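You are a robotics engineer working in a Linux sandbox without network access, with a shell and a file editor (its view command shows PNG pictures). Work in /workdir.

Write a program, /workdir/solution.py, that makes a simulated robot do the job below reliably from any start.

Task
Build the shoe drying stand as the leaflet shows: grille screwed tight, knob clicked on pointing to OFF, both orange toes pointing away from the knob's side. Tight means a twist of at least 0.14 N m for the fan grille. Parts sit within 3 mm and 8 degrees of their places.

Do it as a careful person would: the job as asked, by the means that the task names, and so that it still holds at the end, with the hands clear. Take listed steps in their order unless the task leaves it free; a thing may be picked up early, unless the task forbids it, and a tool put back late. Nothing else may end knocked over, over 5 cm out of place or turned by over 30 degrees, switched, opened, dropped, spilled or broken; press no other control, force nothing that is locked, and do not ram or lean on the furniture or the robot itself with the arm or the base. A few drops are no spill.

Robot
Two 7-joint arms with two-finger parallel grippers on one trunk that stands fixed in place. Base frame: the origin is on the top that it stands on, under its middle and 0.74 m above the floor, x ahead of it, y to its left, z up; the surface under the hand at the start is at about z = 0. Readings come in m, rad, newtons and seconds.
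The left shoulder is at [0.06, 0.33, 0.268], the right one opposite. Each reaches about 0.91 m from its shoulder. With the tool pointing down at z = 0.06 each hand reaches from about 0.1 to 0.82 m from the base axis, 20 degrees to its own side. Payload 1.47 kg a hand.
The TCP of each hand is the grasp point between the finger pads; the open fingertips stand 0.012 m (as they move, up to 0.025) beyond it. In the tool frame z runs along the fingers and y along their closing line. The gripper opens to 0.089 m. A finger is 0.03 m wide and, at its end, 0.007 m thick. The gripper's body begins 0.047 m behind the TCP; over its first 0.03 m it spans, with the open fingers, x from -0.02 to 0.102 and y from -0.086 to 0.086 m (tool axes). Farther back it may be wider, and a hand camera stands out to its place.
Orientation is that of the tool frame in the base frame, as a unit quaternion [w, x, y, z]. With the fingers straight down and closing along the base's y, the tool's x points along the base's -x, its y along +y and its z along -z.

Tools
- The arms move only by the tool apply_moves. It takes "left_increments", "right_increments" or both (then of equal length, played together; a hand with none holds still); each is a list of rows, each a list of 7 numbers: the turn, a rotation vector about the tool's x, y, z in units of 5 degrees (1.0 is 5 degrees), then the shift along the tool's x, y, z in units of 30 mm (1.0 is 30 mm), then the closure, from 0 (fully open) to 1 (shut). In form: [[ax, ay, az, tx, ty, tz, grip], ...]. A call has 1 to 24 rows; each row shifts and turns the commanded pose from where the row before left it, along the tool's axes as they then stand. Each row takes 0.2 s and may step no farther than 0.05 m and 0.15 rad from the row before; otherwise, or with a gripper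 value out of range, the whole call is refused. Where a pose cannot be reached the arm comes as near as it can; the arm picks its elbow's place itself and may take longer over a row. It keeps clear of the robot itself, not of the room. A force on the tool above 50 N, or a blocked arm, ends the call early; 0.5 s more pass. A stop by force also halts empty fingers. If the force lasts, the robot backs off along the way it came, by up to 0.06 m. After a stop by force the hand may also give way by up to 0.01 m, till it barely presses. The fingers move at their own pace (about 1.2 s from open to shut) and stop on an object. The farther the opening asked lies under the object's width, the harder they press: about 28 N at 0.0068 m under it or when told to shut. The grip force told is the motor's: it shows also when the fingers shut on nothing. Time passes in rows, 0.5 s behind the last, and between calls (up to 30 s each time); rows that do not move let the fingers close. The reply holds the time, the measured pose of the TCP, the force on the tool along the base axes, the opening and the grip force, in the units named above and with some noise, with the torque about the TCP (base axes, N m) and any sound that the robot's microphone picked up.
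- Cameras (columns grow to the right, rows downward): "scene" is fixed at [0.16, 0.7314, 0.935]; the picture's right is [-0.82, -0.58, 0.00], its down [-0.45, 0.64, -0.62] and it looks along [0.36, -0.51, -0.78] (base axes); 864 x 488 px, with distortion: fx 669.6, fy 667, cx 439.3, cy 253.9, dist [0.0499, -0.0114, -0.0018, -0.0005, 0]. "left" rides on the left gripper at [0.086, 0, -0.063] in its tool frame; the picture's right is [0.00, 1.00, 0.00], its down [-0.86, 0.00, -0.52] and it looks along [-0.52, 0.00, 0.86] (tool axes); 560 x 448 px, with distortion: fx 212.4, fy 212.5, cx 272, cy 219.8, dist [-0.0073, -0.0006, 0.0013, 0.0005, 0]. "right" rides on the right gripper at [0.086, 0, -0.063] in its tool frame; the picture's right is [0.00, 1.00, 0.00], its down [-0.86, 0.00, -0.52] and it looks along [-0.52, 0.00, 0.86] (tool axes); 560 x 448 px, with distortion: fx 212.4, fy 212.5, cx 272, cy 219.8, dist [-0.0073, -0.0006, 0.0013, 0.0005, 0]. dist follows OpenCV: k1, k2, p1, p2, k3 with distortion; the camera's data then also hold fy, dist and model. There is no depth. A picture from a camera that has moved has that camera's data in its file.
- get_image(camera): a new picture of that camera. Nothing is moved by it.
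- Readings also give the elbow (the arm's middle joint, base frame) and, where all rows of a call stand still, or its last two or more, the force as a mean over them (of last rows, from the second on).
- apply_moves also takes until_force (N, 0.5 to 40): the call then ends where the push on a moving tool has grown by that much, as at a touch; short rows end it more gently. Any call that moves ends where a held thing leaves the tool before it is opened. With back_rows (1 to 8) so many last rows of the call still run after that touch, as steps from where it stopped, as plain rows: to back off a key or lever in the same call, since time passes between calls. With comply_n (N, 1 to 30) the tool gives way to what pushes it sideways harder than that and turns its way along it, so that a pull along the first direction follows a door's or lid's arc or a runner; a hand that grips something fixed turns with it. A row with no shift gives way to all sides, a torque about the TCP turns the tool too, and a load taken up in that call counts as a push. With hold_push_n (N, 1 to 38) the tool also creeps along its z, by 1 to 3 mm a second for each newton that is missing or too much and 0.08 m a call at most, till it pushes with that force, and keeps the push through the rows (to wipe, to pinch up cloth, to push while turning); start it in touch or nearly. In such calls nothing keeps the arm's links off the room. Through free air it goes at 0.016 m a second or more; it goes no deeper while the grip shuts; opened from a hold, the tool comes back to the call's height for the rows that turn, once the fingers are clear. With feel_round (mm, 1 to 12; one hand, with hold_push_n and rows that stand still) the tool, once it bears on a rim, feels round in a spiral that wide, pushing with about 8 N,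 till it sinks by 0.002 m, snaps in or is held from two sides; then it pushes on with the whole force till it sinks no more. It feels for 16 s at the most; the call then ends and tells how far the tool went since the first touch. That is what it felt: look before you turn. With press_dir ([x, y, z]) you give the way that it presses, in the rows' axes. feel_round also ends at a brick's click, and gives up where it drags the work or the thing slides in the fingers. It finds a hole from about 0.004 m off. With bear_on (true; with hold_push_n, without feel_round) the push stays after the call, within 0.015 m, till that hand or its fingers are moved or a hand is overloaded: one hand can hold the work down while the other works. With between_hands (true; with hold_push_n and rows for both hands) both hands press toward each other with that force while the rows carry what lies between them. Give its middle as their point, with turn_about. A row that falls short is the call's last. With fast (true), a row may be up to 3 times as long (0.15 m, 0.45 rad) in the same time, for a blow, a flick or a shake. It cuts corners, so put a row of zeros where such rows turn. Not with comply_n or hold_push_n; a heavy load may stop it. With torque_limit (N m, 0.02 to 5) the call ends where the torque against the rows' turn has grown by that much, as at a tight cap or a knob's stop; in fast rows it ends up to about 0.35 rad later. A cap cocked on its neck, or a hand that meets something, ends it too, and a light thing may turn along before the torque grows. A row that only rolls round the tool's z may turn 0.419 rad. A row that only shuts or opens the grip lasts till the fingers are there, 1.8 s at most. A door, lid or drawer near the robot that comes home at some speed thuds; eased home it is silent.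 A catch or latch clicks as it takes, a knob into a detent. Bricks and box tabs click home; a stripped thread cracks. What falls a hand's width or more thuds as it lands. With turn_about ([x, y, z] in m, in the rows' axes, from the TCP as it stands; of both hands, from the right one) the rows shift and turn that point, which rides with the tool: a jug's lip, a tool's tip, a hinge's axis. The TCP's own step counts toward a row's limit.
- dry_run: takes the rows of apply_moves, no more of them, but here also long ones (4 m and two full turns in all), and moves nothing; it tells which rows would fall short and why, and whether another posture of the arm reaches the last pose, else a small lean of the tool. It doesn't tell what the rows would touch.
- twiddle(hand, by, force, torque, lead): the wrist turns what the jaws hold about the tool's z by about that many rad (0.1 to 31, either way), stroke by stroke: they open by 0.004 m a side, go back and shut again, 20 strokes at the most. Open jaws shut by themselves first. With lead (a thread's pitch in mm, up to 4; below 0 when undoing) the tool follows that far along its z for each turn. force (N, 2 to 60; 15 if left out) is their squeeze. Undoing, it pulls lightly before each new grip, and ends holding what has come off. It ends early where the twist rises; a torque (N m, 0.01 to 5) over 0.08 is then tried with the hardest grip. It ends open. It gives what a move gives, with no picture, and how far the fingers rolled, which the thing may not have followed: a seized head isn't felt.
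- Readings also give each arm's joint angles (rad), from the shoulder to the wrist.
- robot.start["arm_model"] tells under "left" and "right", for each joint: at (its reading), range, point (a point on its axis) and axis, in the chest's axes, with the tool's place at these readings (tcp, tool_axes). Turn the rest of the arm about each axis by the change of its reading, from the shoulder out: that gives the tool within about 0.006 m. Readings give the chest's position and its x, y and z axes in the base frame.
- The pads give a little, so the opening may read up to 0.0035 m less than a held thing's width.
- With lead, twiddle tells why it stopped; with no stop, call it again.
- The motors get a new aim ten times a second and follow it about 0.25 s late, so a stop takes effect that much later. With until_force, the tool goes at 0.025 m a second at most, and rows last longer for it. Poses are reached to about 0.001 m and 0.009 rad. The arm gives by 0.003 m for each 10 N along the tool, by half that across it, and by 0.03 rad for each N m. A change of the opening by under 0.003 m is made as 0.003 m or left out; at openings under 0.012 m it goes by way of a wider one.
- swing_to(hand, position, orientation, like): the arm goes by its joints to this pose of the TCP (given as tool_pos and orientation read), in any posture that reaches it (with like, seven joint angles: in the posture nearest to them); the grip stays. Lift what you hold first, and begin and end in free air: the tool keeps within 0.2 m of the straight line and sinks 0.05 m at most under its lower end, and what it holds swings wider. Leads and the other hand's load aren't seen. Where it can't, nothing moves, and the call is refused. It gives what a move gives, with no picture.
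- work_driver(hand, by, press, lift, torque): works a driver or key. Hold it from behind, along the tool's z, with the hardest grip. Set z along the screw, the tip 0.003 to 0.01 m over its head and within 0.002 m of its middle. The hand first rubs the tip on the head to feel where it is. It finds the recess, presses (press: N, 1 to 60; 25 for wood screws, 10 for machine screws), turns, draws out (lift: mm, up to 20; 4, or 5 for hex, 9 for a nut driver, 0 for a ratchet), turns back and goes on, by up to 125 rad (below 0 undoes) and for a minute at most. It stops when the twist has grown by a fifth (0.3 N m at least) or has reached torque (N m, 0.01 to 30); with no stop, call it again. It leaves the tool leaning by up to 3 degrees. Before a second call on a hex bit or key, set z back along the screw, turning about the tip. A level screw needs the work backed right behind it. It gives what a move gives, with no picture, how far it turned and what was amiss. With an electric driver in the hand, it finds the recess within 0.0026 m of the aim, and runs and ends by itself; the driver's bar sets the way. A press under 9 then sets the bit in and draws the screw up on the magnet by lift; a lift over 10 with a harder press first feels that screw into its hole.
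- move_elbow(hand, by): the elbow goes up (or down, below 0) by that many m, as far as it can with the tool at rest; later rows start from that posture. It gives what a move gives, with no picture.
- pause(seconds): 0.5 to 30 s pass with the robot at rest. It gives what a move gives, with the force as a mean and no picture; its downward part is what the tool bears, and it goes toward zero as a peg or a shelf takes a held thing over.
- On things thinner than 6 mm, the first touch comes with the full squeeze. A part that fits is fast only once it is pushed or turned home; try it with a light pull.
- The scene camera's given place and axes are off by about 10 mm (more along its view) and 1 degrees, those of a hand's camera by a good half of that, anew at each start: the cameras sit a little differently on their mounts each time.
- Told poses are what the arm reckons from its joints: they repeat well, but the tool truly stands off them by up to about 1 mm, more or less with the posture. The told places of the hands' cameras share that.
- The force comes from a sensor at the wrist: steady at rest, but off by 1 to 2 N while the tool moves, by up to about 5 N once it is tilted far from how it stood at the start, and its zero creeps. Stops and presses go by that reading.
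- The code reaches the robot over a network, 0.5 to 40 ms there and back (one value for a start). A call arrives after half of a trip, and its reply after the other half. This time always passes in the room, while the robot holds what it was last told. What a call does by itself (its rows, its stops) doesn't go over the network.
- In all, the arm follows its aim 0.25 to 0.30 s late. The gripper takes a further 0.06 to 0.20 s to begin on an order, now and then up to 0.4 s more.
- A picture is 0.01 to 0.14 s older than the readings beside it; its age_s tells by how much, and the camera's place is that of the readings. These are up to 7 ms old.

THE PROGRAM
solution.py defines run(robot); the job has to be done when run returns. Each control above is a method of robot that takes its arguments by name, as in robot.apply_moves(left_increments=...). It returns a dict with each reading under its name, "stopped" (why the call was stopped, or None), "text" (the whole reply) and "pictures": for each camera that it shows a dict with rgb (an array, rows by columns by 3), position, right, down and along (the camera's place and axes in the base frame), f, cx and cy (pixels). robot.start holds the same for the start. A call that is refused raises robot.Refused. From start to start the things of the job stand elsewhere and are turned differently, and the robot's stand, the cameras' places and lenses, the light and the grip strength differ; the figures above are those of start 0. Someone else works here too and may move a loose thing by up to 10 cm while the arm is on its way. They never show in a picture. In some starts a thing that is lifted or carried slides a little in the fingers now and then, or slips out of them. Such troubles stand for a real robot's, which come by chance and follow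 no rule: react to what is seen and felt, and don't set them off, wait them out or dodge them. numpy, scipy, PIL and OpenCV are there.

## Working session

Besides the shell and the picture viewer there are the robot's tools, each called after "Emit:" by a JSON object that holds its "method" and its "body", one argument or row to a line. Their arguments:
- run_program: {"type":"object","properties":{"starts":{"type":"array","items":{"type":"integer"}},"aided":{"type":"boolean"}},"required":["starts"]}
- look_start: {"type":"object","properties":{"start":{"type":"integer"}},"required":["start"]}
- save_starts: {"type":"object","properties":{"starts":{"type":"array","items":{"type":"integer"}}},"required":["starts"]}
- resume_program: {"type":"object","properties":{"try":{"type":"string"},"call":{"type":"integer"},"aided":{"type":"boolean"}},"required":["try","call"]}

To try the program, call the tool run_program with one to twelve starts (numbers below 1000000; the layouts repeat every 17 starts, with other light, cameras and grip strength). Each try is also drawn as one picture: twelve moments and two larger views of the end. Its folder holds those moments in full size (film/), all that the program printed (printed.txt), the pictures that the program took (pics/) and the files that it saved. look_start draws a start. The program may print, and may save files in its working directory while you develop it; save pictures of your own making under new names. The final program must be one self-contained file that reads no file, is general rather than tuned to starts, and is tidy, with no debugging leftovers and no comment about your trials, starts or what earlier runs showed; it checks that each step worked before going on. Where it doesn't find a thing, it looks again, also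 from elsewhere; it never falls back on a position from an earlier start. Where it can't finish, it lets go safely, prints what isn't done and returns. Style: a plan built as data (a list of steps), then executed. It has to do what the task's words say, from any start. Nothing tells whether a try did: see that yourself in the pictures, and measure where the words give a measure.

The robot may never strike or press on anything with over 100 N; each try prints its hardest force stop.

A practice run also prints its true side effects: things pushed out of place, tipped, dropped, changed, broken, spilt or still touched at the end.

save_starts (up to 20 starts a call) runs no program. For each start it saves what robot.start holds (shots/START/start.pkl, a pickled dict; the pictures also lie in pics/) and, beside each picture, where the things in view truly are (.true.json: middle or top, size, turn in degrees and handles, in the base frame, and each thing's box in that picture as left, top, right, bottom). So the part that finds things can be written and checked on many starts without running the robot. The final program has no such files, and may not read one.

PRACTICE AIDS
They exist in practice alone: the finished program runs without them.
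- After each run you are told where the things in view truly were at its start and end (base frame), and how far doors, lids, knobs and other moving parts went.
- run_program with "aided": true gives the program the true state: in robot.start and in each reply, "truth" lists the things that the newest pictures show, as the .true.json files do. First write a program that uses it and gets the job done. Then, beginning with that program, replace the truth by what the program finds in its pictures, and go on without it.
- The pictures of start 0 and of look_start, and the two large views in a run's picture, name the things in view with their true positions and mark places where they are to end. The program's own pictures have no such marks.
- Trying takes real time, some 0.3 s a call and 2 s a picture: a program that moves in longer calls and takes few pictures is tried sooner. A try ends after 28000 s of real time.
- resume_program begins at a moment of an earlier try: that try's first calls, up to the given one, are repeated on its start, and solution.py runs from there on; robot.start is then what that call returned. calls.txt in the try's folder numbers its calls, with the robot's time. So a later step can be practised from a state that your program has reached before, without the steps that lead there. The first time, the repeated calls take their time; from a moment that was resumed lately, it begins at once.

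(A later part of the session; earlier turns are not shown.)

```bash
cd /workdir && wc -l src/*.py && cat src/c_arm.py && cat src/f_plan.py
```

```text
   215 src/a_geometry.py
   210 src/b_kit.py
   206 src/c_arm.py
   382 src/d_sight.py
   111 src/e_room.py
   131 src/e_rummage.py
   337 src/f_plan.py
   275 src/g_watch.py
   488 src/h_build.py
  2355 total


# ---------------------------------------------------------------- moving an arm

FULL_OPENING = 0.0889
STRETCH = 0.640
FLIP = turn("x", 180)
RADIUS, AZIMUTH, HEIGHT, ROLL = 0, 1, 2, 5
PARKED, AHEAD, AT_REST = (0.3, 65, 0.36), (0.46, -10, 0.38), (0.3, 5, 0.4)      # for the left arm


class Trouble(Exception):
    """Something did not go as planned; the step has to be planned anew from what is seen."""


class Arm:
    """One arm. Its ways are laid out in polar form about its shoulder:
    radius, azimuth, height, two angles of lean, and the roll of the camera away from outward.
    """

    def __init__(self, robot, hand, readings):
        self.robot, self.hand, self.readings = robot, hand, readings
        self.side = 1 if hand == "left" else -1
        chest = frame(np.array(readings["chest axes"]).T, readings["chest position"])
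        self.shoulder = apply(chest, readings["arm_model"][hand]["point"][1])
        self.joint_ranges = np.array(readings["arm_model"][hand]["range"])
        x, y, z = apply(inverse(self.pose), readings["pictures"][hand]["position"]) / MM
        self.camera_shape = Shape([np.vstack([block((x - 22, x + 32), (y - 24, y + 24), (z + 19, z - 40)),
                                              block((30,), (-15, 15), (-110, -150))])])
        self.closure = 0.0
        self.sounds = ""

    @property
    def pose(self):
        w, x, y, z = self.readings[self.hand + "_orientation"]
        return frame(Rotation.from_quat([x, y, z, w]).as_matrix(), self.readings[self.hand + "_tool_pos"])

    @property
    def opening(self):
        return self.readings[self.hand + "_opening"]

    @property
    def joints(self):
        return self.readings[self.hand + "_joint angles"]

    @property
    def at_its_end(self):
        """Whether a joint can turn no farther."""
        return abs(self.joint_ranges.T - self.joints).min() < 0.05

    @property
    def turned_over(self):
        """Whether the forearm has rolled onto its back."""
        return abs(self.joints[4]) > 1.6

    @property
    def wound_up(self):
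        """Whether the work has twisted the arm far, or bent the wrist over backward."""
        return abs(self.joints[0]) > 2.2 or abs(self.joints[2]) > 1.3 or self.turned_over or self.joints[5] < 0.2

    @property
    def drawn_back(self):
        """Whether the upper arm leans back; stretching out from there winds it up."""
        return self.joints[1] < -0.45

    @property
    def here(self):
        """The present pose in polar form, with the roll wound as the wrist is."""
        polar = self.polar(self.pose)
        wrist = self.side * np.degrees(self.joints[4] + self.joints[6])
        polar[ROLL] = wrist + wrap(polar[ROLL] - wrist)
        return polar

    def station(self, radius, azimuth, height):
        return np.array([radius, self.side * azimuth, height, 0, 0, np.clip(self.here[ROLL], -120, 120)])

    def cloud(self, opening):
        """Points all over the hand and its camera, in the tool's frame."""
        return np.vstack([hand_shape(round(opening / MM)).cloud, self.camera_shape.cloud])

    def polar(self, poses):
        x, y = np.moveaxis(poses[..., :2, 3] - self.shoulder[:2], -1, 0)
        azimuth = np.arctan2(y, x)
        local = spin(-azimuth[..., None] * [0, 0, 1]) @ poses[..., :3, :3] @ FLIP[:3, :3]
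        up = local[..., 2]
        lean = unit(np.cross([0, 0, 1], up)) * np.arccos(np.clip(up[..., 2:], -1, 1))
        rest = spin(-lean) @ local
        roll = np.arctan2(rest[..., 1, 0], rest[..., 0, 0])
        return np.stack([np.hypot(x, y), np.degrees(azimuth), poses[..., 2, 3],
                         np.degrees(lean[..., 0]), np.degrees(lean[..., 1]), np.degrees(roll)], -1)

    def poses(self, polar):
        angle = np.radians(polar)
        result = np.zeros(polar.shape[:-1] + (4, 4))
        result[..., :3, :3] = (spin(angle[..., [AZIMUTH]] * [0, 0, 1]) @ spin(angle[..., 3:] * [1, 1, 0])
                               @ spin(angle[..., [ROLL]] * [0, 0, 1]) @ FLIP[:3, :3])
        result[..., 0, 3] = self.shoulder[0] + polar[..., RADIUS] * np.cos(angle[..., AZIMUTH])
        result[..., 1, 3] = self.shoulder[1] + polar[..., RADIUS] * np.sin(angle[..., AZIMUTH])
        result[..., 2, 3], result[..., 3, 3] = polar[..., HEIGHT], 1
        return result

    @staticmethod
    def wrist_offset(polar):
        """From the TCP to the wrist's centre: outward, sideways, up."""
        up = spin(np.radians(polar[..., 3:]) * [1, 1, 0])[..., 2]
        return 0.247 * up + 0.076 * unit(up * up[..., :1] - [1, 0, 0])

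    def forearm(self, polar):
        """Points along the lowest line that the underside of forearm and wrist can take."""
        wrist = self.wrist_offset(polar) + polar[:, [RADIUS, RADIUS, HEIGHT]] * [1, 0, 1]
        elbow = np.array([0.16, 0, self.shoulder[2] + 0.03])
        line = wrist[:, None] + (elbow - wrist)[:, None] * np.linspace(0, 0.7, 14)[:, None]
        up = spin(np.radians(polar[:, 3:]) * [1, 1, 0])[..., 2]
        hanging = wrist - self.wrist_offset(polar) + 0.247 * up + 0.076 * (up * up[:, 2:] - [0, 0, 1])
        line = np.hstack([line, hanging[:, None], wrist[:, None] + [(0.045, 0, 0.02), (-0.045, 0, 0.02)]])
        girth = [(0, -0.06), (0.04, -0.045), (-0.04, -0.045), (0.085, -0.015), (-0.085, -0.015)]
        points = np.hstack([line + (0, across, down) for across, down in girth])
        return points @ spin(-np.radians(polar[:, [AZIMUTH]]) * [0, 0, 1]) + self.shoulder * [1, 1, 0]

    def radius_range(self, polar):
        """The least and the greatest radius at which this height and lean can be had."""
        out, across, up = np.moveaxis(self.wrist_offset(polar), -1, 0)
        rise = polar[..., HEIGHT] + up - self.shoulder[2]
        return 0.14 - out, np.sqrt(np.maximum(STRETCH ** 2 - across ** 2 - rise ** 2, 0)) - out

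    def within_reach(self, polar, rise=0.0):
        result = np.array(polar, float)
        result[..., HEIGHT] += rise
        result[..., RADIUS] = np.clip(result[..., RADIUS], *self.radius_range(result))
        return result

    def leg(self, start, end, step=0.04):
        """Polar waypoints from start to end, each no more than a row from the one before."""
        fine = self.within_reach(np.linspace(start, end, 41))
        poses = self.poses(fine)
        moved = np.linalg.norm(np.diff(poses[:, :3, 3], axis=0), axis=1)
        turned = np.linalg.norm(np.diff(poses[:, :3, :3], axis=0), axis=(1, 2)) / np.sqrt(2)
        rows = np.r_[0, np.cumsum(np.maximum(moved / step, turned / 0.125) + 1e-6)]
        marks = np.linspace(0, rows[-1], int(np.ceil(rows[-1])) + 1)[1:]
        return np.stack([np.interp(marks, rows, column) for column in fine.T], -1)

    def command(self, control, **arguments):
        reply = getattr(self.robot, control)(**arguments)
        self.readings.update(reply)
        self.sounds += "".join(line for line in reply["text"].splitlines() if line.startswith("heard"))
        return reply

    def rows(self, poses):
        steps = [to_step(inverse(a) @ b) for a, b in zip([self.pose, *poses], poses)]
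        return [np.r_[np.degrees(step[3:]) / 5, step[:3] / 0.03, self.closure].tolist() for step in steps]

    def play(self, rows, **options):
        return self.command("apply_moves", **{self.hand + "_increments": rows}, **options)

    def stand(self, count, **options):
        return self.play([[0.0] * 6 + [self.closure]] * count, **options)

    def push(self, force, count):
        """Push along the fingers for so many rows, giving way sideways; then take the push off again."""
        self.stand(count, hold_push_n=force, comply_n=2)
        self.stand(5, hold_push_n=1, comply_n=2)

    def is_at(self, pose):
        distance, angle = gap(self.pose, pose)
        return distance < 0.006 and angle < 1.4

    def follow(self, waypoints, **options):
        """Move through free air; being stopped or falling short is trouble."""
        for part in np.array_split(self.poses(waypoints), -(-len(waypoints) // 24)):
            reply = self.play(self.rows(list(part)), **options)
            stopped = reply["stopped"]
            if not (stopped or "leant" in reply["text"] or self.is_at(part[-1])) and gap(self.pose, part[-1])[0] < 0.02:
                stopped = self.go(part[-1], **options)["stopped"]
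            if stopped or not self.is_at(part[-1]):
                raise Trouble(f"the {self.hand} arm {(stopped or 'fell short').split(';')[0]}")

    def lower(self, pose):
        """Go down to a pose on which nothing should be touched."""
        self.follow(self.leg(self.here, self.polar(pose), 0.01), until_force=6)

    def rise(self, height, **options):
        self.follow(self.leg(self.here, self.within_reach(self.here, height), 0.02), **options)

    def could_follow(self, legs):
        """Ask the robot whether it could take these legs one after the other."""
        marks = np.vstack([leg[::-8][::-1] for leg in legs])[-24:]
        reply = self.robot.dry_run(**{self.hand + "_increments": self.rows(list(self.poses(marks)))})
        return "fall short" not in reply["text"]

    def go(self, target, step=0.02, **options):
        """A short straight move."""
        start = self.pose
        distance, angle = gap(start, target)
        count = min(int(max(distance / step, angle / 7)) + 1, 24)
        return self.play(self.rows([blend(start, target, (i + 1) / count) for i in range(count)]), **options)

    def swing(self, polar):
        """Go by the joints to an upright pose, into the posture that has the elbow on top."""
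        pose, angle = self.poses(polar), np.radians(polar) * self.side
        self.command("swing_to", hand=self.hand, position=pose[:3, 3].tolist(),
                     orientation=np.roll(Rotation.from_matrix(pose[:3, :3]).as_quat(), 1).tolist(),
                     like=[-angle[AZIMUTH], 0, 0, 1.7, 0, 1.5, angle[ROLL]])

    def set_opening(self, width):
        self.closure = float(np.clip(1 - width / FULL_OPENING, 0, 1))
        return self.stand(1)


# ---------------------------------------------------------------- planning moves

HOVER = 0.025           # the gap left before the last, guarded way down
CRUISE = 0.118          # nothing is carried across the table lower than this
DROP = 0.005            # how far above the table a thing may be let go
MOST_LEAN = 66          # degrees, of the tool from straight down
CROWDING = np.array([np.inf, 3, 1.2, 0.5, 0.15, 0])     # the cost of keeping only so many margins
DOWN = np.array([0, 0, -1.0])


@dataclass(eq=False)
class Hold:
    """A way to take a thing."""
    arm: Arm
    thing: Thing
    width: float            # of the thing between the pads
    opening: float          # of the fingers on their way down
    tool: np.ndarray        # the tool's pose
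    grip: np.ndarray        # the thing's pose in the tool's frame once the fingers have shut
    cost: float
    bias: np.ndarray = field(default_factory=lambda: np.eye(4))     # from there to where the camera sees the thing
    setbacks: int = 0       # how often there has been trouble with the thing in the hand

    @property
    def hover(self):
        lowest = apply(self.tool, self.arm.cloud(self.opening))[:, 2].min()
        return self.arm.within_reach(self.arm.polar(self.tool), self.thing.top - lowest + HOVER)

    @property
    def slipped(self):
        return self.arm.opening < self.width - 0.004

    @property
    def cloud(self):
        return np.vstack([self.arm.cloud(self.width), apply(self.grip, self.thing.kind.shape.cloud)])


@dataclass(eq=False)
class Move:
    """A thing is taken by a hold and brought to a goal, which may be a seat."""
    hold: Hold
    goal: np.ndarray
    cost: float
    seat: Seat = None
    angle: float = 0        # by which the thing is turned in the seat

    @property
    def tool(self):
        return self.goal @ inverse(self.hold.grip)

    @property
    def hover(self):
        arm = self.hold.arm
        return arm.within_reach(arm.polar(self.tool), HOVER + (self.seat.entry * MM if self.seat else 0.01))


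def spare_reach(arm, polar, rise):
    """How far within the arm's reach these poses stay while they rise by so much."""
    ranges = [arm.radius_range(polar + np.eye(6)[HEIGHT] * height) for height in (0, rise)]
    return np.min([[polar[..., RADIUS] - least, most - polar[..., RADIUS]] for least, most in ranges], axis=(0, 1))


def strain(arm, polar, rise):
    """How awkward these poses are for the arm; infinite for those that it can't take."""
    spare, roll, lean = spare_reach(arm, polar, rise), abs(polar[:, ROLL]), np.hypot(polar[:, 3], polar[:, 4])
    azimuth = np.radians(arm.side * polar[:, AZIMUTH])
    from_other_arm = np.hypot(polar[:, RADIUS] * np.cos(azimuth),
                              polar[:, RADIUS] * np.sin(azimuth) + 2 * abs(arm.shoulder[1]))
    cost = (0.7 * np.exp(-abs(spare) / 0.02) + (roll / 165) ** 4 + (lean / 50) ** 2 + (polar[:, 3] / 50) ** 2
            + 8 * np.maximum(0.36 - from_other_arm, 0))
    return np.where((spare > 0) & (roll + lean / 3 < 160) & (abs(polar[:, AZIMUTH]) < 110), cost, np.inf)


def upright_at(arm, places):
    """Polar poses with the tool straight down at these places."""
    x, y, z = np.moveaxis(places - arm.shoulder * [1, 1, 0], -1, 0)
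    return np.stack([np.hypot(x, y), np.degrees(np.arctan2(y, x)), z, 0 * z, 0 * z, 0 * z], -1)


def route(arm, start, goal, cloud, relief):
    """Legs that lead up, across and down to a polar pose, clear of everything; None if there are none."""
    ends = np.array([start, goal])
    at_ends = relief.margins_kept(arm, ends, cloud).clip(max=2)
    level = np.array([1, 0.007, 0, 0.002, 0.002, 0.002])       # metres of sideways travel for each polar unit
    lowest = np.array([apply(pose, cloud)[:, 2].min() for pose in arm.poses(ends)])
    least = (ends[:, HEIGHT] + np.maximum(CRUISE - lowest, 0)).max()
    heights = np.arange(least, max(least, 0.42) + 0.01, 0.03)
    leans = (1, 0) if abs(ends[:, 3:5]).max() > 5 else (1,)
    for lean, height, inward in itertools.product(leans, heights, (1, 0.8, 0.6)):
        up, over = arm.within_reach(ends, height - ends[:, HEIGHT])
        drawn_in = arm.within_reach(np.array([up, over]) * [inward, 1, 1, lean, lean, 1])
        legs = [arm.leg(a, b) for a, b in itertools.pairwise([start, up, *drawn_in, over, goal])
                if abs(a - b) @ level + abs(a - b)[HEIGHT] > 0.002] or [goal[None]]
        way = np.vstack(legs)
        needs = (at_ends + abs(way[:, None] - ends) @ level // 0.03).min(1).clip(max=4)
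        if (relief.margins_kept(arm, way, cloud) >= needs).all():
            return legs
    return None


def closing_lines(thing, axes):
    """The directions, not far from level, along which a pinch can be taken."""
    if axes != "round":
        lines = [thing.pose[:3, "xyz".index(axis)] for axis in axes]
    elif abs(thing.pose[2, 2]) > 0.98:
        lines = circle(1, 0, steps=24)[:12]
    else:
        lines = [unit(np.cross(thing.pose[:3, 2], DOWN))]
    return [sign * line for line in lines if abs(line[2]) < 0.72 for sign in (1, -1)]


def closing_along(line):
    """The tool's turn in which it closes along a line and points as far down as it can."""
    side = unit(np.cross(line, DOWN))
    return frame(np.c_[side, line, np.cross(side, line)])


def fit_for(holds, rest):
    """Those of the holds that can put their thing into a rest, each with the thing's pose there; the best first."""
    result = []
    for hold in holds:
        kind = hold.thing.kind
        poses = rest @ kind.turns
        pose = poses[(poses @ inverse(hold.grip))[:, 2, 2].argmin()]
        tool = pose @ inverse(hold.grip)
        lean = np.degrees(np.arccos(np.clip(-tool[2, 2], -1, 1)))
        if lean < MOST_LEAN and apply(tool, hold.arm.cloud(hold.opening))[:, 2].min() > 0.002 - DROP:
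            result.append((hold.cost + (lean / 50) ** 2, hold, shift(*-apply(pose, kind.shape.middle)[:2]) @ pose))
    return [(hold, pose) for _, hold, pose in sorted(result, key=lambda entry: entry[0])]


class Planner:
    """Chooses arms, holds and places."""

    def __init__(self, arms, scene):
        self.arms, self.scene = arms, scene
        self.shunned = collections.defaultdict(list)

    def shun(self, arm, tool, for_good=False):
        """From now on prefer other poses to this one, or rule it out."""
        self.shunned[arm].append((arm.polar(tool), for_good))

    @contextlib.contextmanager
    def trying(self, arm, tool, for_good=False):
        """Shun a pose if it leads to trouble."""
        try:
            yield
        except Trouble:
            self.shun(arm, tool, for_good)
            raise

    def rate(self, arm, tools, opening, relief, rise, raised=0.0):
        polar = arm.polar(np.reshape(tools, (-1, 4, 4)))
        cost = strain(arm, polar, rise)
        for failed, for_good in self.shunned[arm]:
            nearness = np.exp(-((polar - failed) / [0.05, 6, 0.03, 25, 25, 50]) ** 2)
            cost += 0.5 * nearness[:, :3].prod(1) + 2 * nearness.prod(1)
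            cost[for_good & (nearness.prod(1) > 0.9)] = np.inf
        fine = np.isfinite(cost)
        if fine.any():
            cost[fine] += CROWDING[relief.margins_kept(arm, arm.within_reach(polar[fine], raised), arm.cloud(opening))]
        return cost

    def holds(self, thing, relief, plain):
        """The ways to take a thing, the best first. Plain ones come from straight above and serve for mounting.
        Others may lean, or meet the thing askew; it then may turn as the fingers shut."""
        own, result = Relief([thing]), []
        stances = [(0, 0)] if plain else [(lean, share * (0.007 + 0.008 * min(abs(lean) / 40, 1)))
                                          for lean in range(-60, 61, 10) for share in (0, 0.5, 1)]
        for rank, (axes, point, width) in enumerate(thing.kind.pinches[:1 if plain else None]):
            pad = shift(*apply(thing.pose, np.array(point) * MM))
            lifts = np.array([shift(z=up) @ pad for _, up in stances])
            leans = np.array([turn("y", lean) @ shift(z=(10 - fingertip(width)) * MM) for lean, _ in stances])
            firm = np.array([axes != "round" or up < 0.6 * width * MM for _, up in stances])
            twists = [0] if plain or axes == "round" or not thing.upright else [0, 15, -15, 30, -30]
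            for line, twist, arm in itertools.product(closing_lines(thing, axes), twists, self.arms):
                askew = abs(twist) + np.degrees(np.arcsin(abs(line[2])))
                opening = min((width + 14 + 0.7 * askew) * MM, FULL_OPENING)
                squares = lifts @ closing_along(line) @ leans
                tools = lifts @ turn("z", twist) @ closing_along(unit(line * [1, 1, 0])) @ leans
                costs = self.rate(arm, tools, opening, relief, 0.02) + rank + askew / 10 + abs(twist) / 10
                clear = firm & (own.margins_kept(arm, arm.polar(tools), arm.cloud(opening)) > 0)
                result += [Hold(arm, thing, width * MM, opening, tools[i], inverse(squares[i]) @ thing.pose,
                                costs[i] + 60 * stances[i][1]) for i in np.flatnonzero(clear & np.isfinite(costs))]
        return sorted(result, key=lambda hold: hold.cost)

    def pressings(self, part, place, leans):
        """The ways to bring the shut fingertips just over a place on top of a part, the best first."""
        relief, target, result = Relief(self.scene.obstacles(part)), np.r_[place[:2], part.top + 0.008], []
        for arm in self.arms:
            tools = arm.poses(upright_at(arm, target) + [(0, 0, 0, 0, lean, roll) for lean in leans
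                                                         for roll in range(-150, 151, 30)])
            for tool in tools:
                points = apply(tool, arm.cloud(0))
                tool[:3, 3] += target - points[points[:, 2] < points[:, 2].min() + 0.002].mean(0)
            result += [Hold(arm, part, 0, 0, tool, inverse(tool) @ part.pose, cost)
                       for tool, cost in zip(tools, self.rate(arm, tools, 0, relief, 0.02)) if cost < np.inf]
        return sorted(result, key=lambda hold: hold.cost)

    def nudging(self, part):
        """The best move that draws a part toward open table under the shut fingertips, or None."""
        obstacles, moves = self.scene.obstacles(part), []
        relief, shares = Relief(obstacles), np.linspace(0.2, 1, 5)
        places, costs = self.spots(part, obstacles)
        holds = self.pressings(part, part.middle, (0, -20, -40, -55, 25))[:24]

        def onward(offset):
            return (costs + 20 * np.linalg.norm(places - part.middle - offset, axis=1)).min(initial=99)

        for offset in [*circle(0.08, 0, steps=16), *circle(0.04, 0, steps=16)]:
            points = apply(part.pose, part.kind.shape.inner) + (offset * shares[:, None])[:, None]
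            cells = cell_of(points)
            free = (points[..., 2] + 0.006 > relief.heights[cells][..., 0]).all() and self.scene.table[cells].all()
            for hold in holds if free and onward(offset) < onward(0) - 0.15 else []:
                tools = [shift(*offset * share) @ hold.tool for share in shares]
                cost = onward(offset) + hold.cost + self.rate(hold.arm, tools, 0, relief, 0.02).max()
                moves.append(Move(hold, shift(*offset) @ part.pose, cost))
        return min((move for move in moves if move.cost < np.inf), key=lambda move: move.cost, default=None)

    @staticmethod
    def can_be_done(move, relief):
        """Whether there are ways to the thing and from there to its goal."""
        hold, arm = move.hold, move.hold.arm
        start = arm.polar(hold.tool)
        lifted = arm.within_reach(start, 0.02)
        return (relief.margins_kept(arm, arm.leg(start, hold.hover, 0.01), arm.cloud(hold.opening)).min() > 0
                and route(arm, lifted, move.hover, hold.cloud, relief) is not None
                and route(arm, arm.station(*AHEAD), hold.hover, arm.cloud(hold.opening), relief) is not None)

    def mounting(self, part, seats, obstacles):
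        """The best move that brings a part straight to one of these seats, or None."""
        relief, moves = Relief(obstacles), []
        holds = self.holds(part, relief, plain=True) if part.upright else []
        for seat, arm in itertools.product(seats, self.arms):
            trials = [Move(hold, seat.pose(self.scene.base) @ turn("z", angle), hold.cost, seat, angle)
                      for hold in holds if hold.arm is arm for angle in range(0, 360, part.kind.period or 45)]
            if trials:
                costs = self.rate(arm, [trial.tool for trial in trials], trials[0].hold.width + 0.006, relief,
                                  seat.entry * MM + 0.01, raised=0.012)
                moves += [replace(trial, cost=trial.cost + cost) for trial, cost in zip(trials, costs) if cost < np.inf]
        moves.sort(key=lambda move: move.cost)
        return next((move for move in moves[:6] if self.can_be_done(move, relief)), None)

    def spots(self, part, obstacles):
        """Free places on the table and their costs: roomy ones that both arms reach are best."""
        free = self.scene.table & (Relief(obstacles).heights[..., 0] < 0.003)
        places = block(np.arange(0.15, 0.8, 0.025), np.arange(-0.6, 0.6, 0.025), [0])
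        room = cv2.distanceTransform(free, cv2.DIST_L2, 5)[cell_of(places)] * CELL
        costs = (25 * np.maximum(0.1 - room, 0) + 20 * np.maximum(0.12 - beside(self.scene.base.pose, places), 0)
                 + np.linalg.norm(places - part.middle, axis=1))
        for arm in self.arms:
            costs += 2 * np.minimum(strain(arm, upright_at(arm, places + [0, 0, 0.06]), 0.1), 0.7)
        return places[room > 0.05], costs[room > 0.05]

    def puttings(self, hold, rest, spots, relief):
        """For each way that a thing can be turned, the best move that sets it down on a free place; the best first."""
        (places, place_costs), moves = spots, []
        shifts = np.reshape([shift(*place) for place in places], (-1, 4, 4))
        for angle in range(0, 360, 30):
            goals = shifts @ turn("z", angle) @ rest
            tools = goals @ inverse(hold.grip)
            polar, costs = hold.arm.polar(tools), place_costs + hold.cost
            if rest[2, 2] < 0.98:       # to be righted later, a thing had best lie in line with the arm
                costs += 2 * np.sin(np.radians(polar[:, ROLL])) ** 2 + 10 * abs(polar[:, RADIUS] - 0.48)
            best = np.argsort(costs + strain(hold.arm, polar, 0.04))[:20]
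            costs = costs[best] + self.rate(hold.arm, tools[best], hold.opening, relief, 0.04, raised=DROP)
            moves += [Move(hold, goals[best[i]], costs[i]) for i in np.argsort(costs)[:1] if costs[i] < np.inf]
        return sorted(moves, key=lambda move: move.cost)

    def restaging(self, part, keep_clear=()):
        """The best move that stands a part where it can be mounted from; failing that, one that stands it
        anywhere; failing that, one that lays it where it can be righted; failing that, None."""
        obstacles, (upright, *lying) = self.scene.obstacles(part), part.kind.rests
        relief, spots = Relief(obstacles), self.spots(part, [*obstacles, *keep_clear])
        holds = self.holds(part, relief, plain=False)

        def moves_to(rest, holds_at_once):
            options = fit_for(holds, rest)[:36]
            for first in range(0, len(options), holds_at_once):
                moves = [move for hold, pose in options[first:first + holds_at_once]
                         for move in self.puttings(hold, pose, spots, relief)]
                moves.sort(key=lambda move: move.cost)
                yield from (move for move in moves[:24] if self.can_be_done(move, relief))

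        seats = [seat for seat in SEATS if seat.kind is part.kind and seat not in self.scene.seated]
        standing = list(itertools.islice(moves_to(upright, 9), 24 if part.upright else 1))
        ready = (move for move in standing if self.mounting(Thing(part.kind, move.goal), seats, obstacles))
        halfway = (move for rest in lying if not part.upright for move in itertools.islice(moves_to(rest, 1), 24)
                   if fit_for(self.holds(Thing(part.kind, move.goal), relief, plain=False), upright))
        return next(itertools.chain(ready, standing, halfway), None)

    def seats_in_reach(self, offsets):
        """For each shift of the base, by how much the worst seat is within the reach of an arm."""
        spares = []
        for seat in SEATS:
            _, (*_, height), width = seat.kind.pinches[0]
            places = apply(seat.pose(self.scene.base), [0, 0, (height + fingertip(width) - 10) * MM]) + offsets
            spares.append(np.max([spare_reach(arm, upright_at(arm, places), seat.entry * MM + HOVER)
                                  for arm in self.arms], axis=0))
        return np.min(spares, axis=0)

    def lane(self):
        """The shift that brings all seats within reach past the fewest parts, and those parts."""
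        scene = self.scene
        offsets = block(np.arange(-0.36, 0.2, 0.01), np.arange(-0.3, 0.3, 0.01), [0])
        offsets = offsets[self.seats_in_reach(offsets) > 0.02]
        corners = apply(scene.base.pose, block((-0.17, 0.17), (-0.09, 0.09), [0]))
        foot = apply(scene.leaflet.pose, block(np.linspace(-0.21, 0.21, 15), (0, 0.07, 0.14), [0]))

        def passed_at(points):
            return np.min([beside(scene.base.pose, points - offsets[:, None] * share)
                           for share in np.linspace(0.2, 1, 9)], axis=0).min(1)

        in_lane = np.array([passed_at(apply(part.pose, part.kind.shape.points[::4])) < 0.02 for part in scene.loose])
        fine = scene.table[cell_of(corners + offsets[:, None])].all(1) & (passed_at(foot) > 0.02)
        costs = np.linalg.norm(offsets, axis=1) + 0.03 * in_lane.sum(0) - passed_at(foot).clip(max=0.08)
        if not fine.any():
            raise Trouble("there is no place for the base within reach")
        best = np.where(fine, costs, np.inf).argmin()
        return offsets[best], [part for part, flags in zip(scene.loose, in_lane) if flags[best]]

    def dragging(self, offset):
        """The best move that draws the base by so much, or None."""
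        base = self.scene.base
        relief, moves = Relief(self.scene.obstacles(base)), []
        for hold in self.holds(base, relief, plain=False)[:40]:
            tools = [shift(*offset * share) @ hold.tool for share in (0.3, 0.6, 1)]
            cost = hold.cost + self.rate(hold.arm, tools, hold.opening, relief, 0.04).max()
            moves += [Move(hold, shift(*offset) @ base.pose, cost)] if cost < np.inf else []
        return min(moves, key=lambda move: move.cost, default=None)


def beside(base_pose, points):
    """How far these points lie beside the base."""
    return np.linalg.norm(np.maximum(abs(apply(inverse(base_pose), points)[..., :2]) - (0.16, 0.08), 0), axis=-1)
```

```bash
cd /workdir && cat dev/sing.py dev/t43.py dev/probe.py dev/probe2.py dev/build.sh dev/restage_sim.py
```

```text
from lib import *
def jac(model,q):
    T=np.eye(4);A=[];P=[]
    for at,p,a,x in zip(model['at'],model['point'],model['axis'],q):
        A.append(T[:3,:3]@a);P.append(apply(T,p))
        T=T@shift(*p)@frame(spin(np.array(a)*(x-at)))@shift(*-np.array(p))
    tcp=apply(T,model['tcp']);A=np.array(A)
    return np.r_[np.cross(A,tcp-np.array(P)).T,A.T*.3],T@frame(np.array(model['tool_axes']).T,model['tcp'])
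def sig(model,q): return np.linalg.svd(jac(model,q)[0],compute_uv=False)[-1]
if __name__=='__main__':
    rows=[]
    for f in sorted(glob.glob('/workdir/runs/0[2-5]*/rec.pkl')):
        st,L=pickle.load(open(f,'rb'))
        if 'arm_model' not in st or 'left' not in st.get('pictures',{}): continue
        arms={h:Arm(None,h,dict(st)) for h in HANDS}
        for i,(n,kw,r) in enumerate(L):
            if isinstance(r,str) or n!='apply_moves': continue
            h='left' if 'left_increments' in kw else 'right';q=r[h+'_joint angles'];arms[h].readings.update(r)
            rows.append((f.split('/')[-2],i+1,h,q,sig(st['arm_model'][h],q) if abs(q[5])<.9 or i%10==0 else np.nan,np.hypot(*r[h+'_ft_force'][:2]),arms[h].here,bool(set(kw)&{'hold_push_n','comply_n'}),(r['stopped'] or '')[-60:],r[h+'_grip_force']))
    pickle.dump((rows,st),open('sing.pkl','wb'))
from sing import *
rows,st=pickle.load(open('sing.pkl','rb'));st=Run('051_start69').start
print('69:',sig(st['arm_model']['left'],[0.932, -0.037, 0.171, 2.862, 0.225, -0.031, -0.183]))
s=np.array([r[4] for r in rows]);print(len(rows),np.histogram(s[np.isfinite(s)],[0,.01,.02,.03,.04,.05,.07,.1,.2,1]))
for r in sorted((r for r in rows if r[4]<.045),key=lambda r:r[4])[:45]: print(r[0],r[1],r[2][0],np.array(r[3]),'%.3f'%r[4],'F %.1f'%r[5],r[6],r[8][:0])
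def run(robot):
    print("\n".join(l[:260] for l in robot.start["text"].splitlines() if not l.startswith(("chest", "truth"))))
    robot.get_image(camera="scene")


def run(robot):
    np.set_printoptions(suppress=True, precision=3, linewidth=170)
    r = dict(robot.start)
    def pose(r):
        w, x, y, z = r["left_orientation"]
        return frame(Rotation.from_quat([x, y, z, w]).as_matrix(), r["left_tool_pos"])
    def show(tag, r):
        print(tag, r["clock"], r["left_tool_pos"], r["left_joint angles"], r["left_ft_force"], (r["stopped"] or "")[:90])
    show("start", r)
    down = pose(r)[:3, :3].T @ [0, 0, -1]
    print(robot.dry_run(left_increments=[[0, 0, 0, *(down * 0.0017 / 0.03), 1]] * 7)["text"][:400])
    for i in range(7):
        r = robot.apply_moves(left_increments=[[0, 0, 0, *(down * 0.0017 / 0.03), 1]], until_force=3)
        show(i, r)
        if r["stopped"]:
            break
#!/bin/bash
# build.sh | build.sh final | build.sh inject "DROPS=3;CHANCE=.4;NEAR=(-.05,.05);KINDS=None;SEED=0"
cd /workdir
if [ "$1" = final ]; then cat src/*.py > solution.py
elif [ "$1" = inject ]; then (cat src/*.py dev/tail.py; echo "$2"; cat dev/inject.py) > solution.py
else cat src/*.py dev/tail.py $1 > solution.py; fi
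python -m py_compile solution.py && rm -rf __pycache__ && wc -l solution.py
from off import *
import lib
if len(sys.argv)>2:
    exec(compile(open(sys.argv[2]).read(),'old','exec'),lib.__dict__);Planner=lib.Planner
st=pickle.load(open('/workdir/shots/67/start.pkl','rb'))
arms=[Arm(None,h,dict(st)) for h in HANDS]
O=Off('041_start67');O.cams={h:Camera(*c) for h,c in pickle.load(open('/tmp/c67.pkl','rb')).items()}
sc=Scene(arms);P=Planner(arms,sc)
(poses,_),lost=pickle.load(open('/tmp/cal_041_start67.pkl','rb'))
for t,p in zip(sc.things,poses): sc.move(t,p)
sc.map_table([O.view(p) for p in range(1,15)])
sc.move(sc.base,shift(.59,0)@turn('z',-84))
free=list(sc.parts)
for seat in SEATS:
    p=next(q for q in free if q.kind is seat.kind);free.remove(p);p.pose=seat.pose(sc.base);p.lost=False;sc.seated[seat]=p
full=dict(sc.seated);rng=np.random.default_rng(int(os.environ.get('SEED',1)));out=[];t0=time.time()
for n in range(int(sys.argv[1])):
    seat=[PADDLE_SEATS[1],NOZZLE_SEATS[1],NOZZLE_SEATS[1] if 'SEED' in os.environ else PADDLE_SEATS[1],FRONT_SEATS[1],SHORT_SEATS[1],FILTER_SEAT][n%6];i=SEATS.index(seat)
    while 'SEED' in os.environ:
        sc.base.pose=shift(rng.uniform(.45,.64),rng.uniform(-.15,.15))@turn('z',rng.uniform(-115,-65))
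        if P.seats_in_reach(np.zeros((1,3)))[0]>.008: break
    sc.seated={s:full[s] for s in SEATS[:i]}
    for s in SEATS: full[s].pose=s.pose(sc.base) if s in sc.seated else shift(z=-1)
    p=full[seat];k=p.kind;ri=1 if n%6==0 else rng.integers(1,len(k.rests));ri=0 if 'SEED' in os.environ and n%6==2 else ri;rest=k.rests[ri]
    while 1:
        xy=np.r_[rng.uniform(.3,.72),rng.uniform(-.45,.45),0]
        if beside(sc.base.pose,xy)>.05 and sc.table[cell_of(xy)] and min(apart(xy,a.shoulder) for a in arms)<.68: break
    pose=turn('z',rng.uniform(0,360))@rest;p.pose=shift(*(xy-apply(pose,k.shape.middle))[:2])@pose;s=''
    for j in range(6):
        if P.mounting(p,[seat],sc.obstacles(p)): break
        m=P.restaging(p);s+='r'
        if not m: m=P.nudging(p);s=s[:-1]+'n'
        if not m: s+='FAIL'+str(xy[:2]);break
        p.pose=m.goal
    else: s+='LOOP'
    print(f'[{n} {k.name[:3]}{ri}:{s}]' if len(s)>2 or 'n' in s else len(s),end=' ',flush=True)
print(time.time()-t0)
```

```bash
cd /workdir && cat src/g_watch.py
```

```text
# ---------------------------------------------------------------- keeping track of things

LEEWAY = 0.008          # by how much a thing seen from aside may seem to have moved
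IN_SEAT = np.array([0.001, 0.001, 0.01, 0, 0, 0.4])
SURVEY = [(0.40, -25, 0.34, -150), (0.40, -15, 0.34, -90), (0.38, -15, 0.34, -10), (0.40, -35, 0.34, 60),
          (0.44, -35, 0.34, 145), (0.56, -35, 0.33, 100), (0.56, -30, 0.33, -140)]     # for the left arm


class Watcher:
    """Moves the arms about, takes pictures and keeps the scene up to date."""

    def __init__(self, robot):
        readings = dict(robot.start)
        self.arms = [Arm(robot, hand, readings) for hand in HANDS]
        self.cameras = {arm: Camera() for arm in self.arms}
        self.scene = Scene(self.arms)
        self.troubles = Trouble, robot.Refused
        self.hold = None        # how a thing is held just now
        self.suspect = None     # a place that has to be looked at before the work goes on
        self.vouched = set()    # things that one picture missed, but that were then found unmoved

    def way(self, arm, start, goal, hold):
        cloud = hold.cloud if hold else arm.cloud(arm.opening)
        legs = route(arm, start, goal, cloud, Relief(self.scene.obstacles(hold and hold.thing)))
        if legs is None:
            raise Trouble(f"no free way for the {arm.hand} arm")
        return legs

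    def steer(self, arm, goal, may_unwind=True):
        """Go to a polar pose. If a joint comes to its end on the way, go back, unwind and set out anew."""
        for leg in self.way(arm, arm.here, goal, self.hold if self.hold and self.hold.arm is arm else None):
            start = arm.here
            try:
                arm.follow(leg)
            except Trouble as trouble:
                if not (may_unwind and arm.at_its_end and "fell short" in str(trouble)):
                    raise
                with contextlib.suppress(Trouble):
                    arm.follow(arm.leg(arm.here, start))
                self.unwind(arm)
                return self.steer(arm, goal, may_unwind=False)

    def unwind(self, arm):
        """Go up high, and there swing into the plain posture."""
        high = arm.within_reach(arm.here, AHEAD[HEIGHT] - arm.here[HEIGHT])
        with contextlib.suppress(*self.troubles):
            if arm.turned_over and arm.joints[5] < 0:       # it then gets up only with the hand leaning inward
                high[3:5] = 0, -20
                arm.follow(arm.leg(arm.here, high))
            self.steer(arm, high, may_unwind=False)
            if arm.joints[5] > 0.2 and not arm.turned_over:
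                self.steer(arm, arm.station(*AHEAD), may_unwind=False)
        tallest = max(part.top for part in self.scene.parts if not (self.hold and self.hold.thing is part))
        with contextlib.suppress(*self.troubles):
            if arm.here[HEIGHT] > tallest + (0.125 if self.hold else 0.07):
                arm.swing(arm.station(*AHEAD))

    def park(self, arm):
        if gap(arm.pose, arm.poses(arm.station(*PARKED)))[0] > 0.02:
            if arm.wound_up:
                self.unwind(arm)
            self.steer(arm, arm.station(*PARKED))

    def make_room_for(self, arm):
        """Park the other arm, and give this one a posture from which it can go anywhere."""
        for other in self.arms:
            if other is not arm:
                self.park(other)
        if arm.wound_up or arm.drawn_back:
            self.unwind(arm)

    def look(self, arm):
        time.sleep(0.25)        # a picture is a little older than its readings, so the arm has to be at rest
        return View(arm.command("get_image", camera=arm.hand)["pictures"][arm.hand], arm, self.cameras[arm])

    def look_from(self, arm, stations):
        """A picture from each station, or from as near to it as the arm gets."""
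        self.make_room_for(arm)
        views = []
        for station in stations:
            with contextlib.suppress(Trouble):
                self.steer(arm, station)
            views.append(self.look(arm))
        return views

    def look_at(self, place, height=0.2):
        """Pictures of a place from all round. While the base is lost, they are taken from above all that is on it."""
        if self.scene.base.lost:
            height = max(height, *(thing.top + 0.06 for thing in self.scene.assembly()))
        arm = min(self.arms, key=lambda arm: upright_at(arm, place)[RADIUS])
        rolls = np.array([-135, -45, 45, 135]) * (1 if arm.here[ROLL] < 0 else -1)
        stations = upright_at(arm, place * [1, 1, 0] + [0, 0, height]) + np.outer(rolls, np.eye(6)[ROLL])
        stations[:, [RADIUS, AZIMUTH]] = stations[:, [RADIUS, AZIMUTH]].clip([0.28, -80], [1, 80])
        relief = Relief(self.scene.obstacles())
        for _ in range(7):
            cramped = relief.margins_kept(arm, stations, arm.cloud(arm.opening)) < len(MARGINS)
            stations = arm.within_reach(stations, 0.025 * cramped)
        return self.look_from(arm, stations)

    def survey(self):
        """Pictures of the whole table with both cameras."""
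        views = []
        for arm in self.arms:
            new = self.look_from(arm, [np.array([radius, arm.side * azimuth, height, 0, 0, arm.side * roll])
                                       for radius, azimuth, height, roll in SURVEY])
            self.cameras[arm].table_colour = np.median([view.rgb[:220:4, ::4] for view in new], axis=(0, 1, 2))
            views += new
        return views

    def refit(self, thing, start, views, others, close):
        """The pose fitted from a start, and the share of the edges borne out, or None if too few of them show.
        The base's long sides fit even when it is shifted, so from close by its deck's fittings are judged too."""
        pieces = self.scene.assembly() if thing is self.scene.base else [thing]
        body = [Thing(piece.kind, start @ inverse(thing.pose) @ piece.pose) for piece in pieces]
        fit(body, views, body + others, (8, 6, 4, 3, 2) if views else (), pivot=shift(*body[0].middle))
        results = []
        for above, allowance in [(-np.inf, 0), ((DECK + 4) * MM, 0.1)][:2 if thing is self.scene.base and close else 1]:
            shares, counts = np.transpose([support(piece, views, body + others, above) for piece in body])
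            if counts.sum() > 10 + 40 * len(views):
                results.append(shares @ counts / counts.sum() + allowance)
        return body[0].pose, min(results, default=None)

    def review(self, things, views, leeway=0.0):
        """Fit the things anew where the pictures show them well, but ignore shifts within the leeway.
        Those that are not there count as lost."""
        scene, close = self.scene, len(views) == 1
        for thing in things:
            others = scene.known(thing, *scene.seated.values()) if thing is scene.base else scene.known(thing)
            shown = best_views(thing, views, others, 5)
            pose, share = self.refit(thing, thing.pose, shown, others, close)
            if share is None:
                continue
            if share < 0.5:
                trial, (offsets, blurs) = Thing(thing.kind, thing.pose), shifts_to_try(thing, shown, 0.1)
                slide(trial, shown, blurs, others, offsets)
                other_pose, other_share = self.refit(thing, trial.pose, shown, others, close)
                if (other_share or 0) > share + 0.15:
                    pose, share = other_pose, other_share
            moved = gap(thing.pose, pose)[0]
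            if share < (0.42 if thing.lost else 0.27) or (close and moved > 0.012):
                thing.lost = thing.lost or thing not in self.vouched
            elif moved >= leeway or thing.lost:
                scene.move(thing, pose)

    def review_near(self, place, view, aim=None):
        """Make sure that all round a place still stands as it is known; the thing aimed at is located anew."""
        near = [part for part in self.scene.loose
                if apart(part.middle, place) < 0.16 and not (self.hold and self.hold.thing is part)]
        if beside(self.scene.base.pose, place) < 0.12:
            near.insert(0, self.scene.base)
        for thing in near:
            self.review([thing], [view], leeway=0 if thing is aim else LEEWAY)
        self.insist_on(near)

    def insist_on(self, things):
        for thing in things:
            if thing.lost:
                self.suspect = thing.middle
                raise Trouble(f"the {thing.kind.name} is not where it was")

    def find_base(self, views, calibrate):
        """Try the places that have the base's colour, and judge each by the base and all that is seated on it."""
        base = self.scene.base
        for _, seed in Volume(views, [], WORK_AREA, 0.008).likely_poses(BASE, 3):
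            for view in views if calibrate else []:
                view.camera.correction = np.eye(4)
            trial = Thing(BASE, seed)
            for reaches in (12, 10, 8, 6, 4), (6, 4, 3, 2.5):
                trial = settle(trial, views, [])[0]
                fit([trial], views, [], reaches, calibrate=calibrate)
            fits = [self.refit(base, trial.pose @ turn("z", angle), views, [], close=False) for angle in (0, 180)]
            pose, share = max(fits, key=lambda entry: entry[1] or 0)
            if share and share > 0.35:
                return self.scene.move(base, pose)

    def find_standing(self, kinds, views):
        for kind in kinds:
            lost = [thing for thing in self.scene.lost if thing.kind is kind]
            for thing, found in zip(lost, search(kind, len(lost), views, self.scene.known()) if lost else []):
                self.scene.move(thing, found.pose)

    def find_seated(self, views):
        """Note the parts that have ended up in a seat after all."""
        scene = self.scene
        for seat, part in itertools.product(SEATS, scene.parts):
            near = part.upright and apart(part.pose[:3, 3], seat.pose(scene.base)[:3, 3]) < 0.01
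            if near and seat.kind is part.kind and scene.is_open(seat) and part not in scene.seated.values():
                before = part.pose, part.lost
                if self.gauge(part, seat, views) < (seat.proud + 3) * MM:
                    scene.seated[seat] = part
                else:
                    part.pose, part.lost = before

    def get_bearings(self):
        """Find everything for the first time, and learn from it how the cameras sit on the hands."""
        scene, views = self.scene, self.survey()
        self.find_base(views, calibrate=True)
        if scene.base.lost:
            raise Trouble("the base is not to be seen")
        for by_fingers in (False, True):
            self.find_standing([LEAFLET, *PARTS], views)
            fit(scene.known(scene.leaflet), views, scene.known(), (7, 6, 5, 4, 3, 2, 2),
                calibrate=True, by_fingers=by_fingers)
        scene.map_table(views)

    def update_base(self, views, leeway=LEEWAY):
        self.review([self.scene.base], views, leeway)
        if self.scene.base.lost:
            self.find_base(views, calibrate=False)
        self.find_standing([LEAFLET], views)
        return not self.scene.base.lost

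    def update(self, place):
        """Bring the scene round a place up to date from close pictures; tell which parts have turned up."""
        scene, views, found = self.scene, self.look_at(place), []
        if self.update_base(views, LEEWAY * (beside(scene.base.pose, place) > 0.01)):
            self.review([part for part in scene.loose if apart(part.middle, place) < 0.25], views, LEEWAY)
            self.find_seated(views)
            for part in scene.parts:
                pose = Rummage(part.kind, views, scene).find(part) if part.lost else None
                if pose is not None:
                    scene.move(part, pose)
                    found.append(part)
                    self.find_seated(views)
        return found

    def examine(self, place):
        """Look round a place; what turns up far to the side of it is looked at again from close by."""
        for part in self.update(place):
            if part in self.scene.loose and apart(part.middle, place) > 0.15:
                part.lost = True
                self.update(part.middle)

    def likely_places(self):
        """Where to look for what is lost: where a survey shows something unaccounted for, then all over."""
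        views = self.survey()
        if self.update_base(views):
            for part in self.scene.parts:
                places = Rummage(part.kind, views, self.scene).patches() if part.lost else []
                yield from (place for place in places if part.lost)
        yield from block((0.2, 0.45, 0.7), (0.4, 0.13, -0.13, -0.4), [0])

    def take_stock(self):
        """Know where everything is, looking first where the last trouble arose."""
        scene = self.scene
        if scene.table is None:
            self.get_bearings()
        doubted = {thing: thing.pose for thing in scene.lost}
        if self.suspect is not None:
            for part in scene.loose:
                part.lost = np.linalg.norm(part.middle - self.suspect) < 0.01
            self.examine(self.suspect)
            self.suspect = None
        places = self.likely_places()
        while scene.lost:
            place = next(places, None)
            if place is None:
                raise Trouble(f"the {scene.lost[0].kind.name} is not to be seen")
            self.examine(place)
        self.vouched |= {thing for thing, pose in doubted.items() if gap(pose, thing.pose)[0] < 0.004}

    def gauge(self, part, seat, views):
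        """Find how a part sits in its seat; tell by how much it stands too high, or inf if it is not rightly in."""
        home, others = seat.pose(self.scene.base), self.scene.known(part)
        lowest = home @ turn("z", heading(inverse(home) @ part.pose))
        trials = [Thing(part.kind, shift(z=height * MM) @ lowest) for height in np.linspace(0, seat.entry, 4)]
        for trial in trials:
            fit([trial], views, others, (6, 5, 4, 3, 3, 2), doubt=IN_SEAT)
        shares = [support(trial, views, others)[0] for trial in trials]
        part.pose, part.lost = trials[np.argmax(shares)].pose, max(shares) < 0.3
        error = inverse(home) @ part.pose
        askew = not part.kind.round and abs(wrap(heading(error), part.kind.period)) > 20
        return np.inf if part.lost or askew or np.hypot(*error[:2, 3]) > 0.004 else error[2, 3]
```

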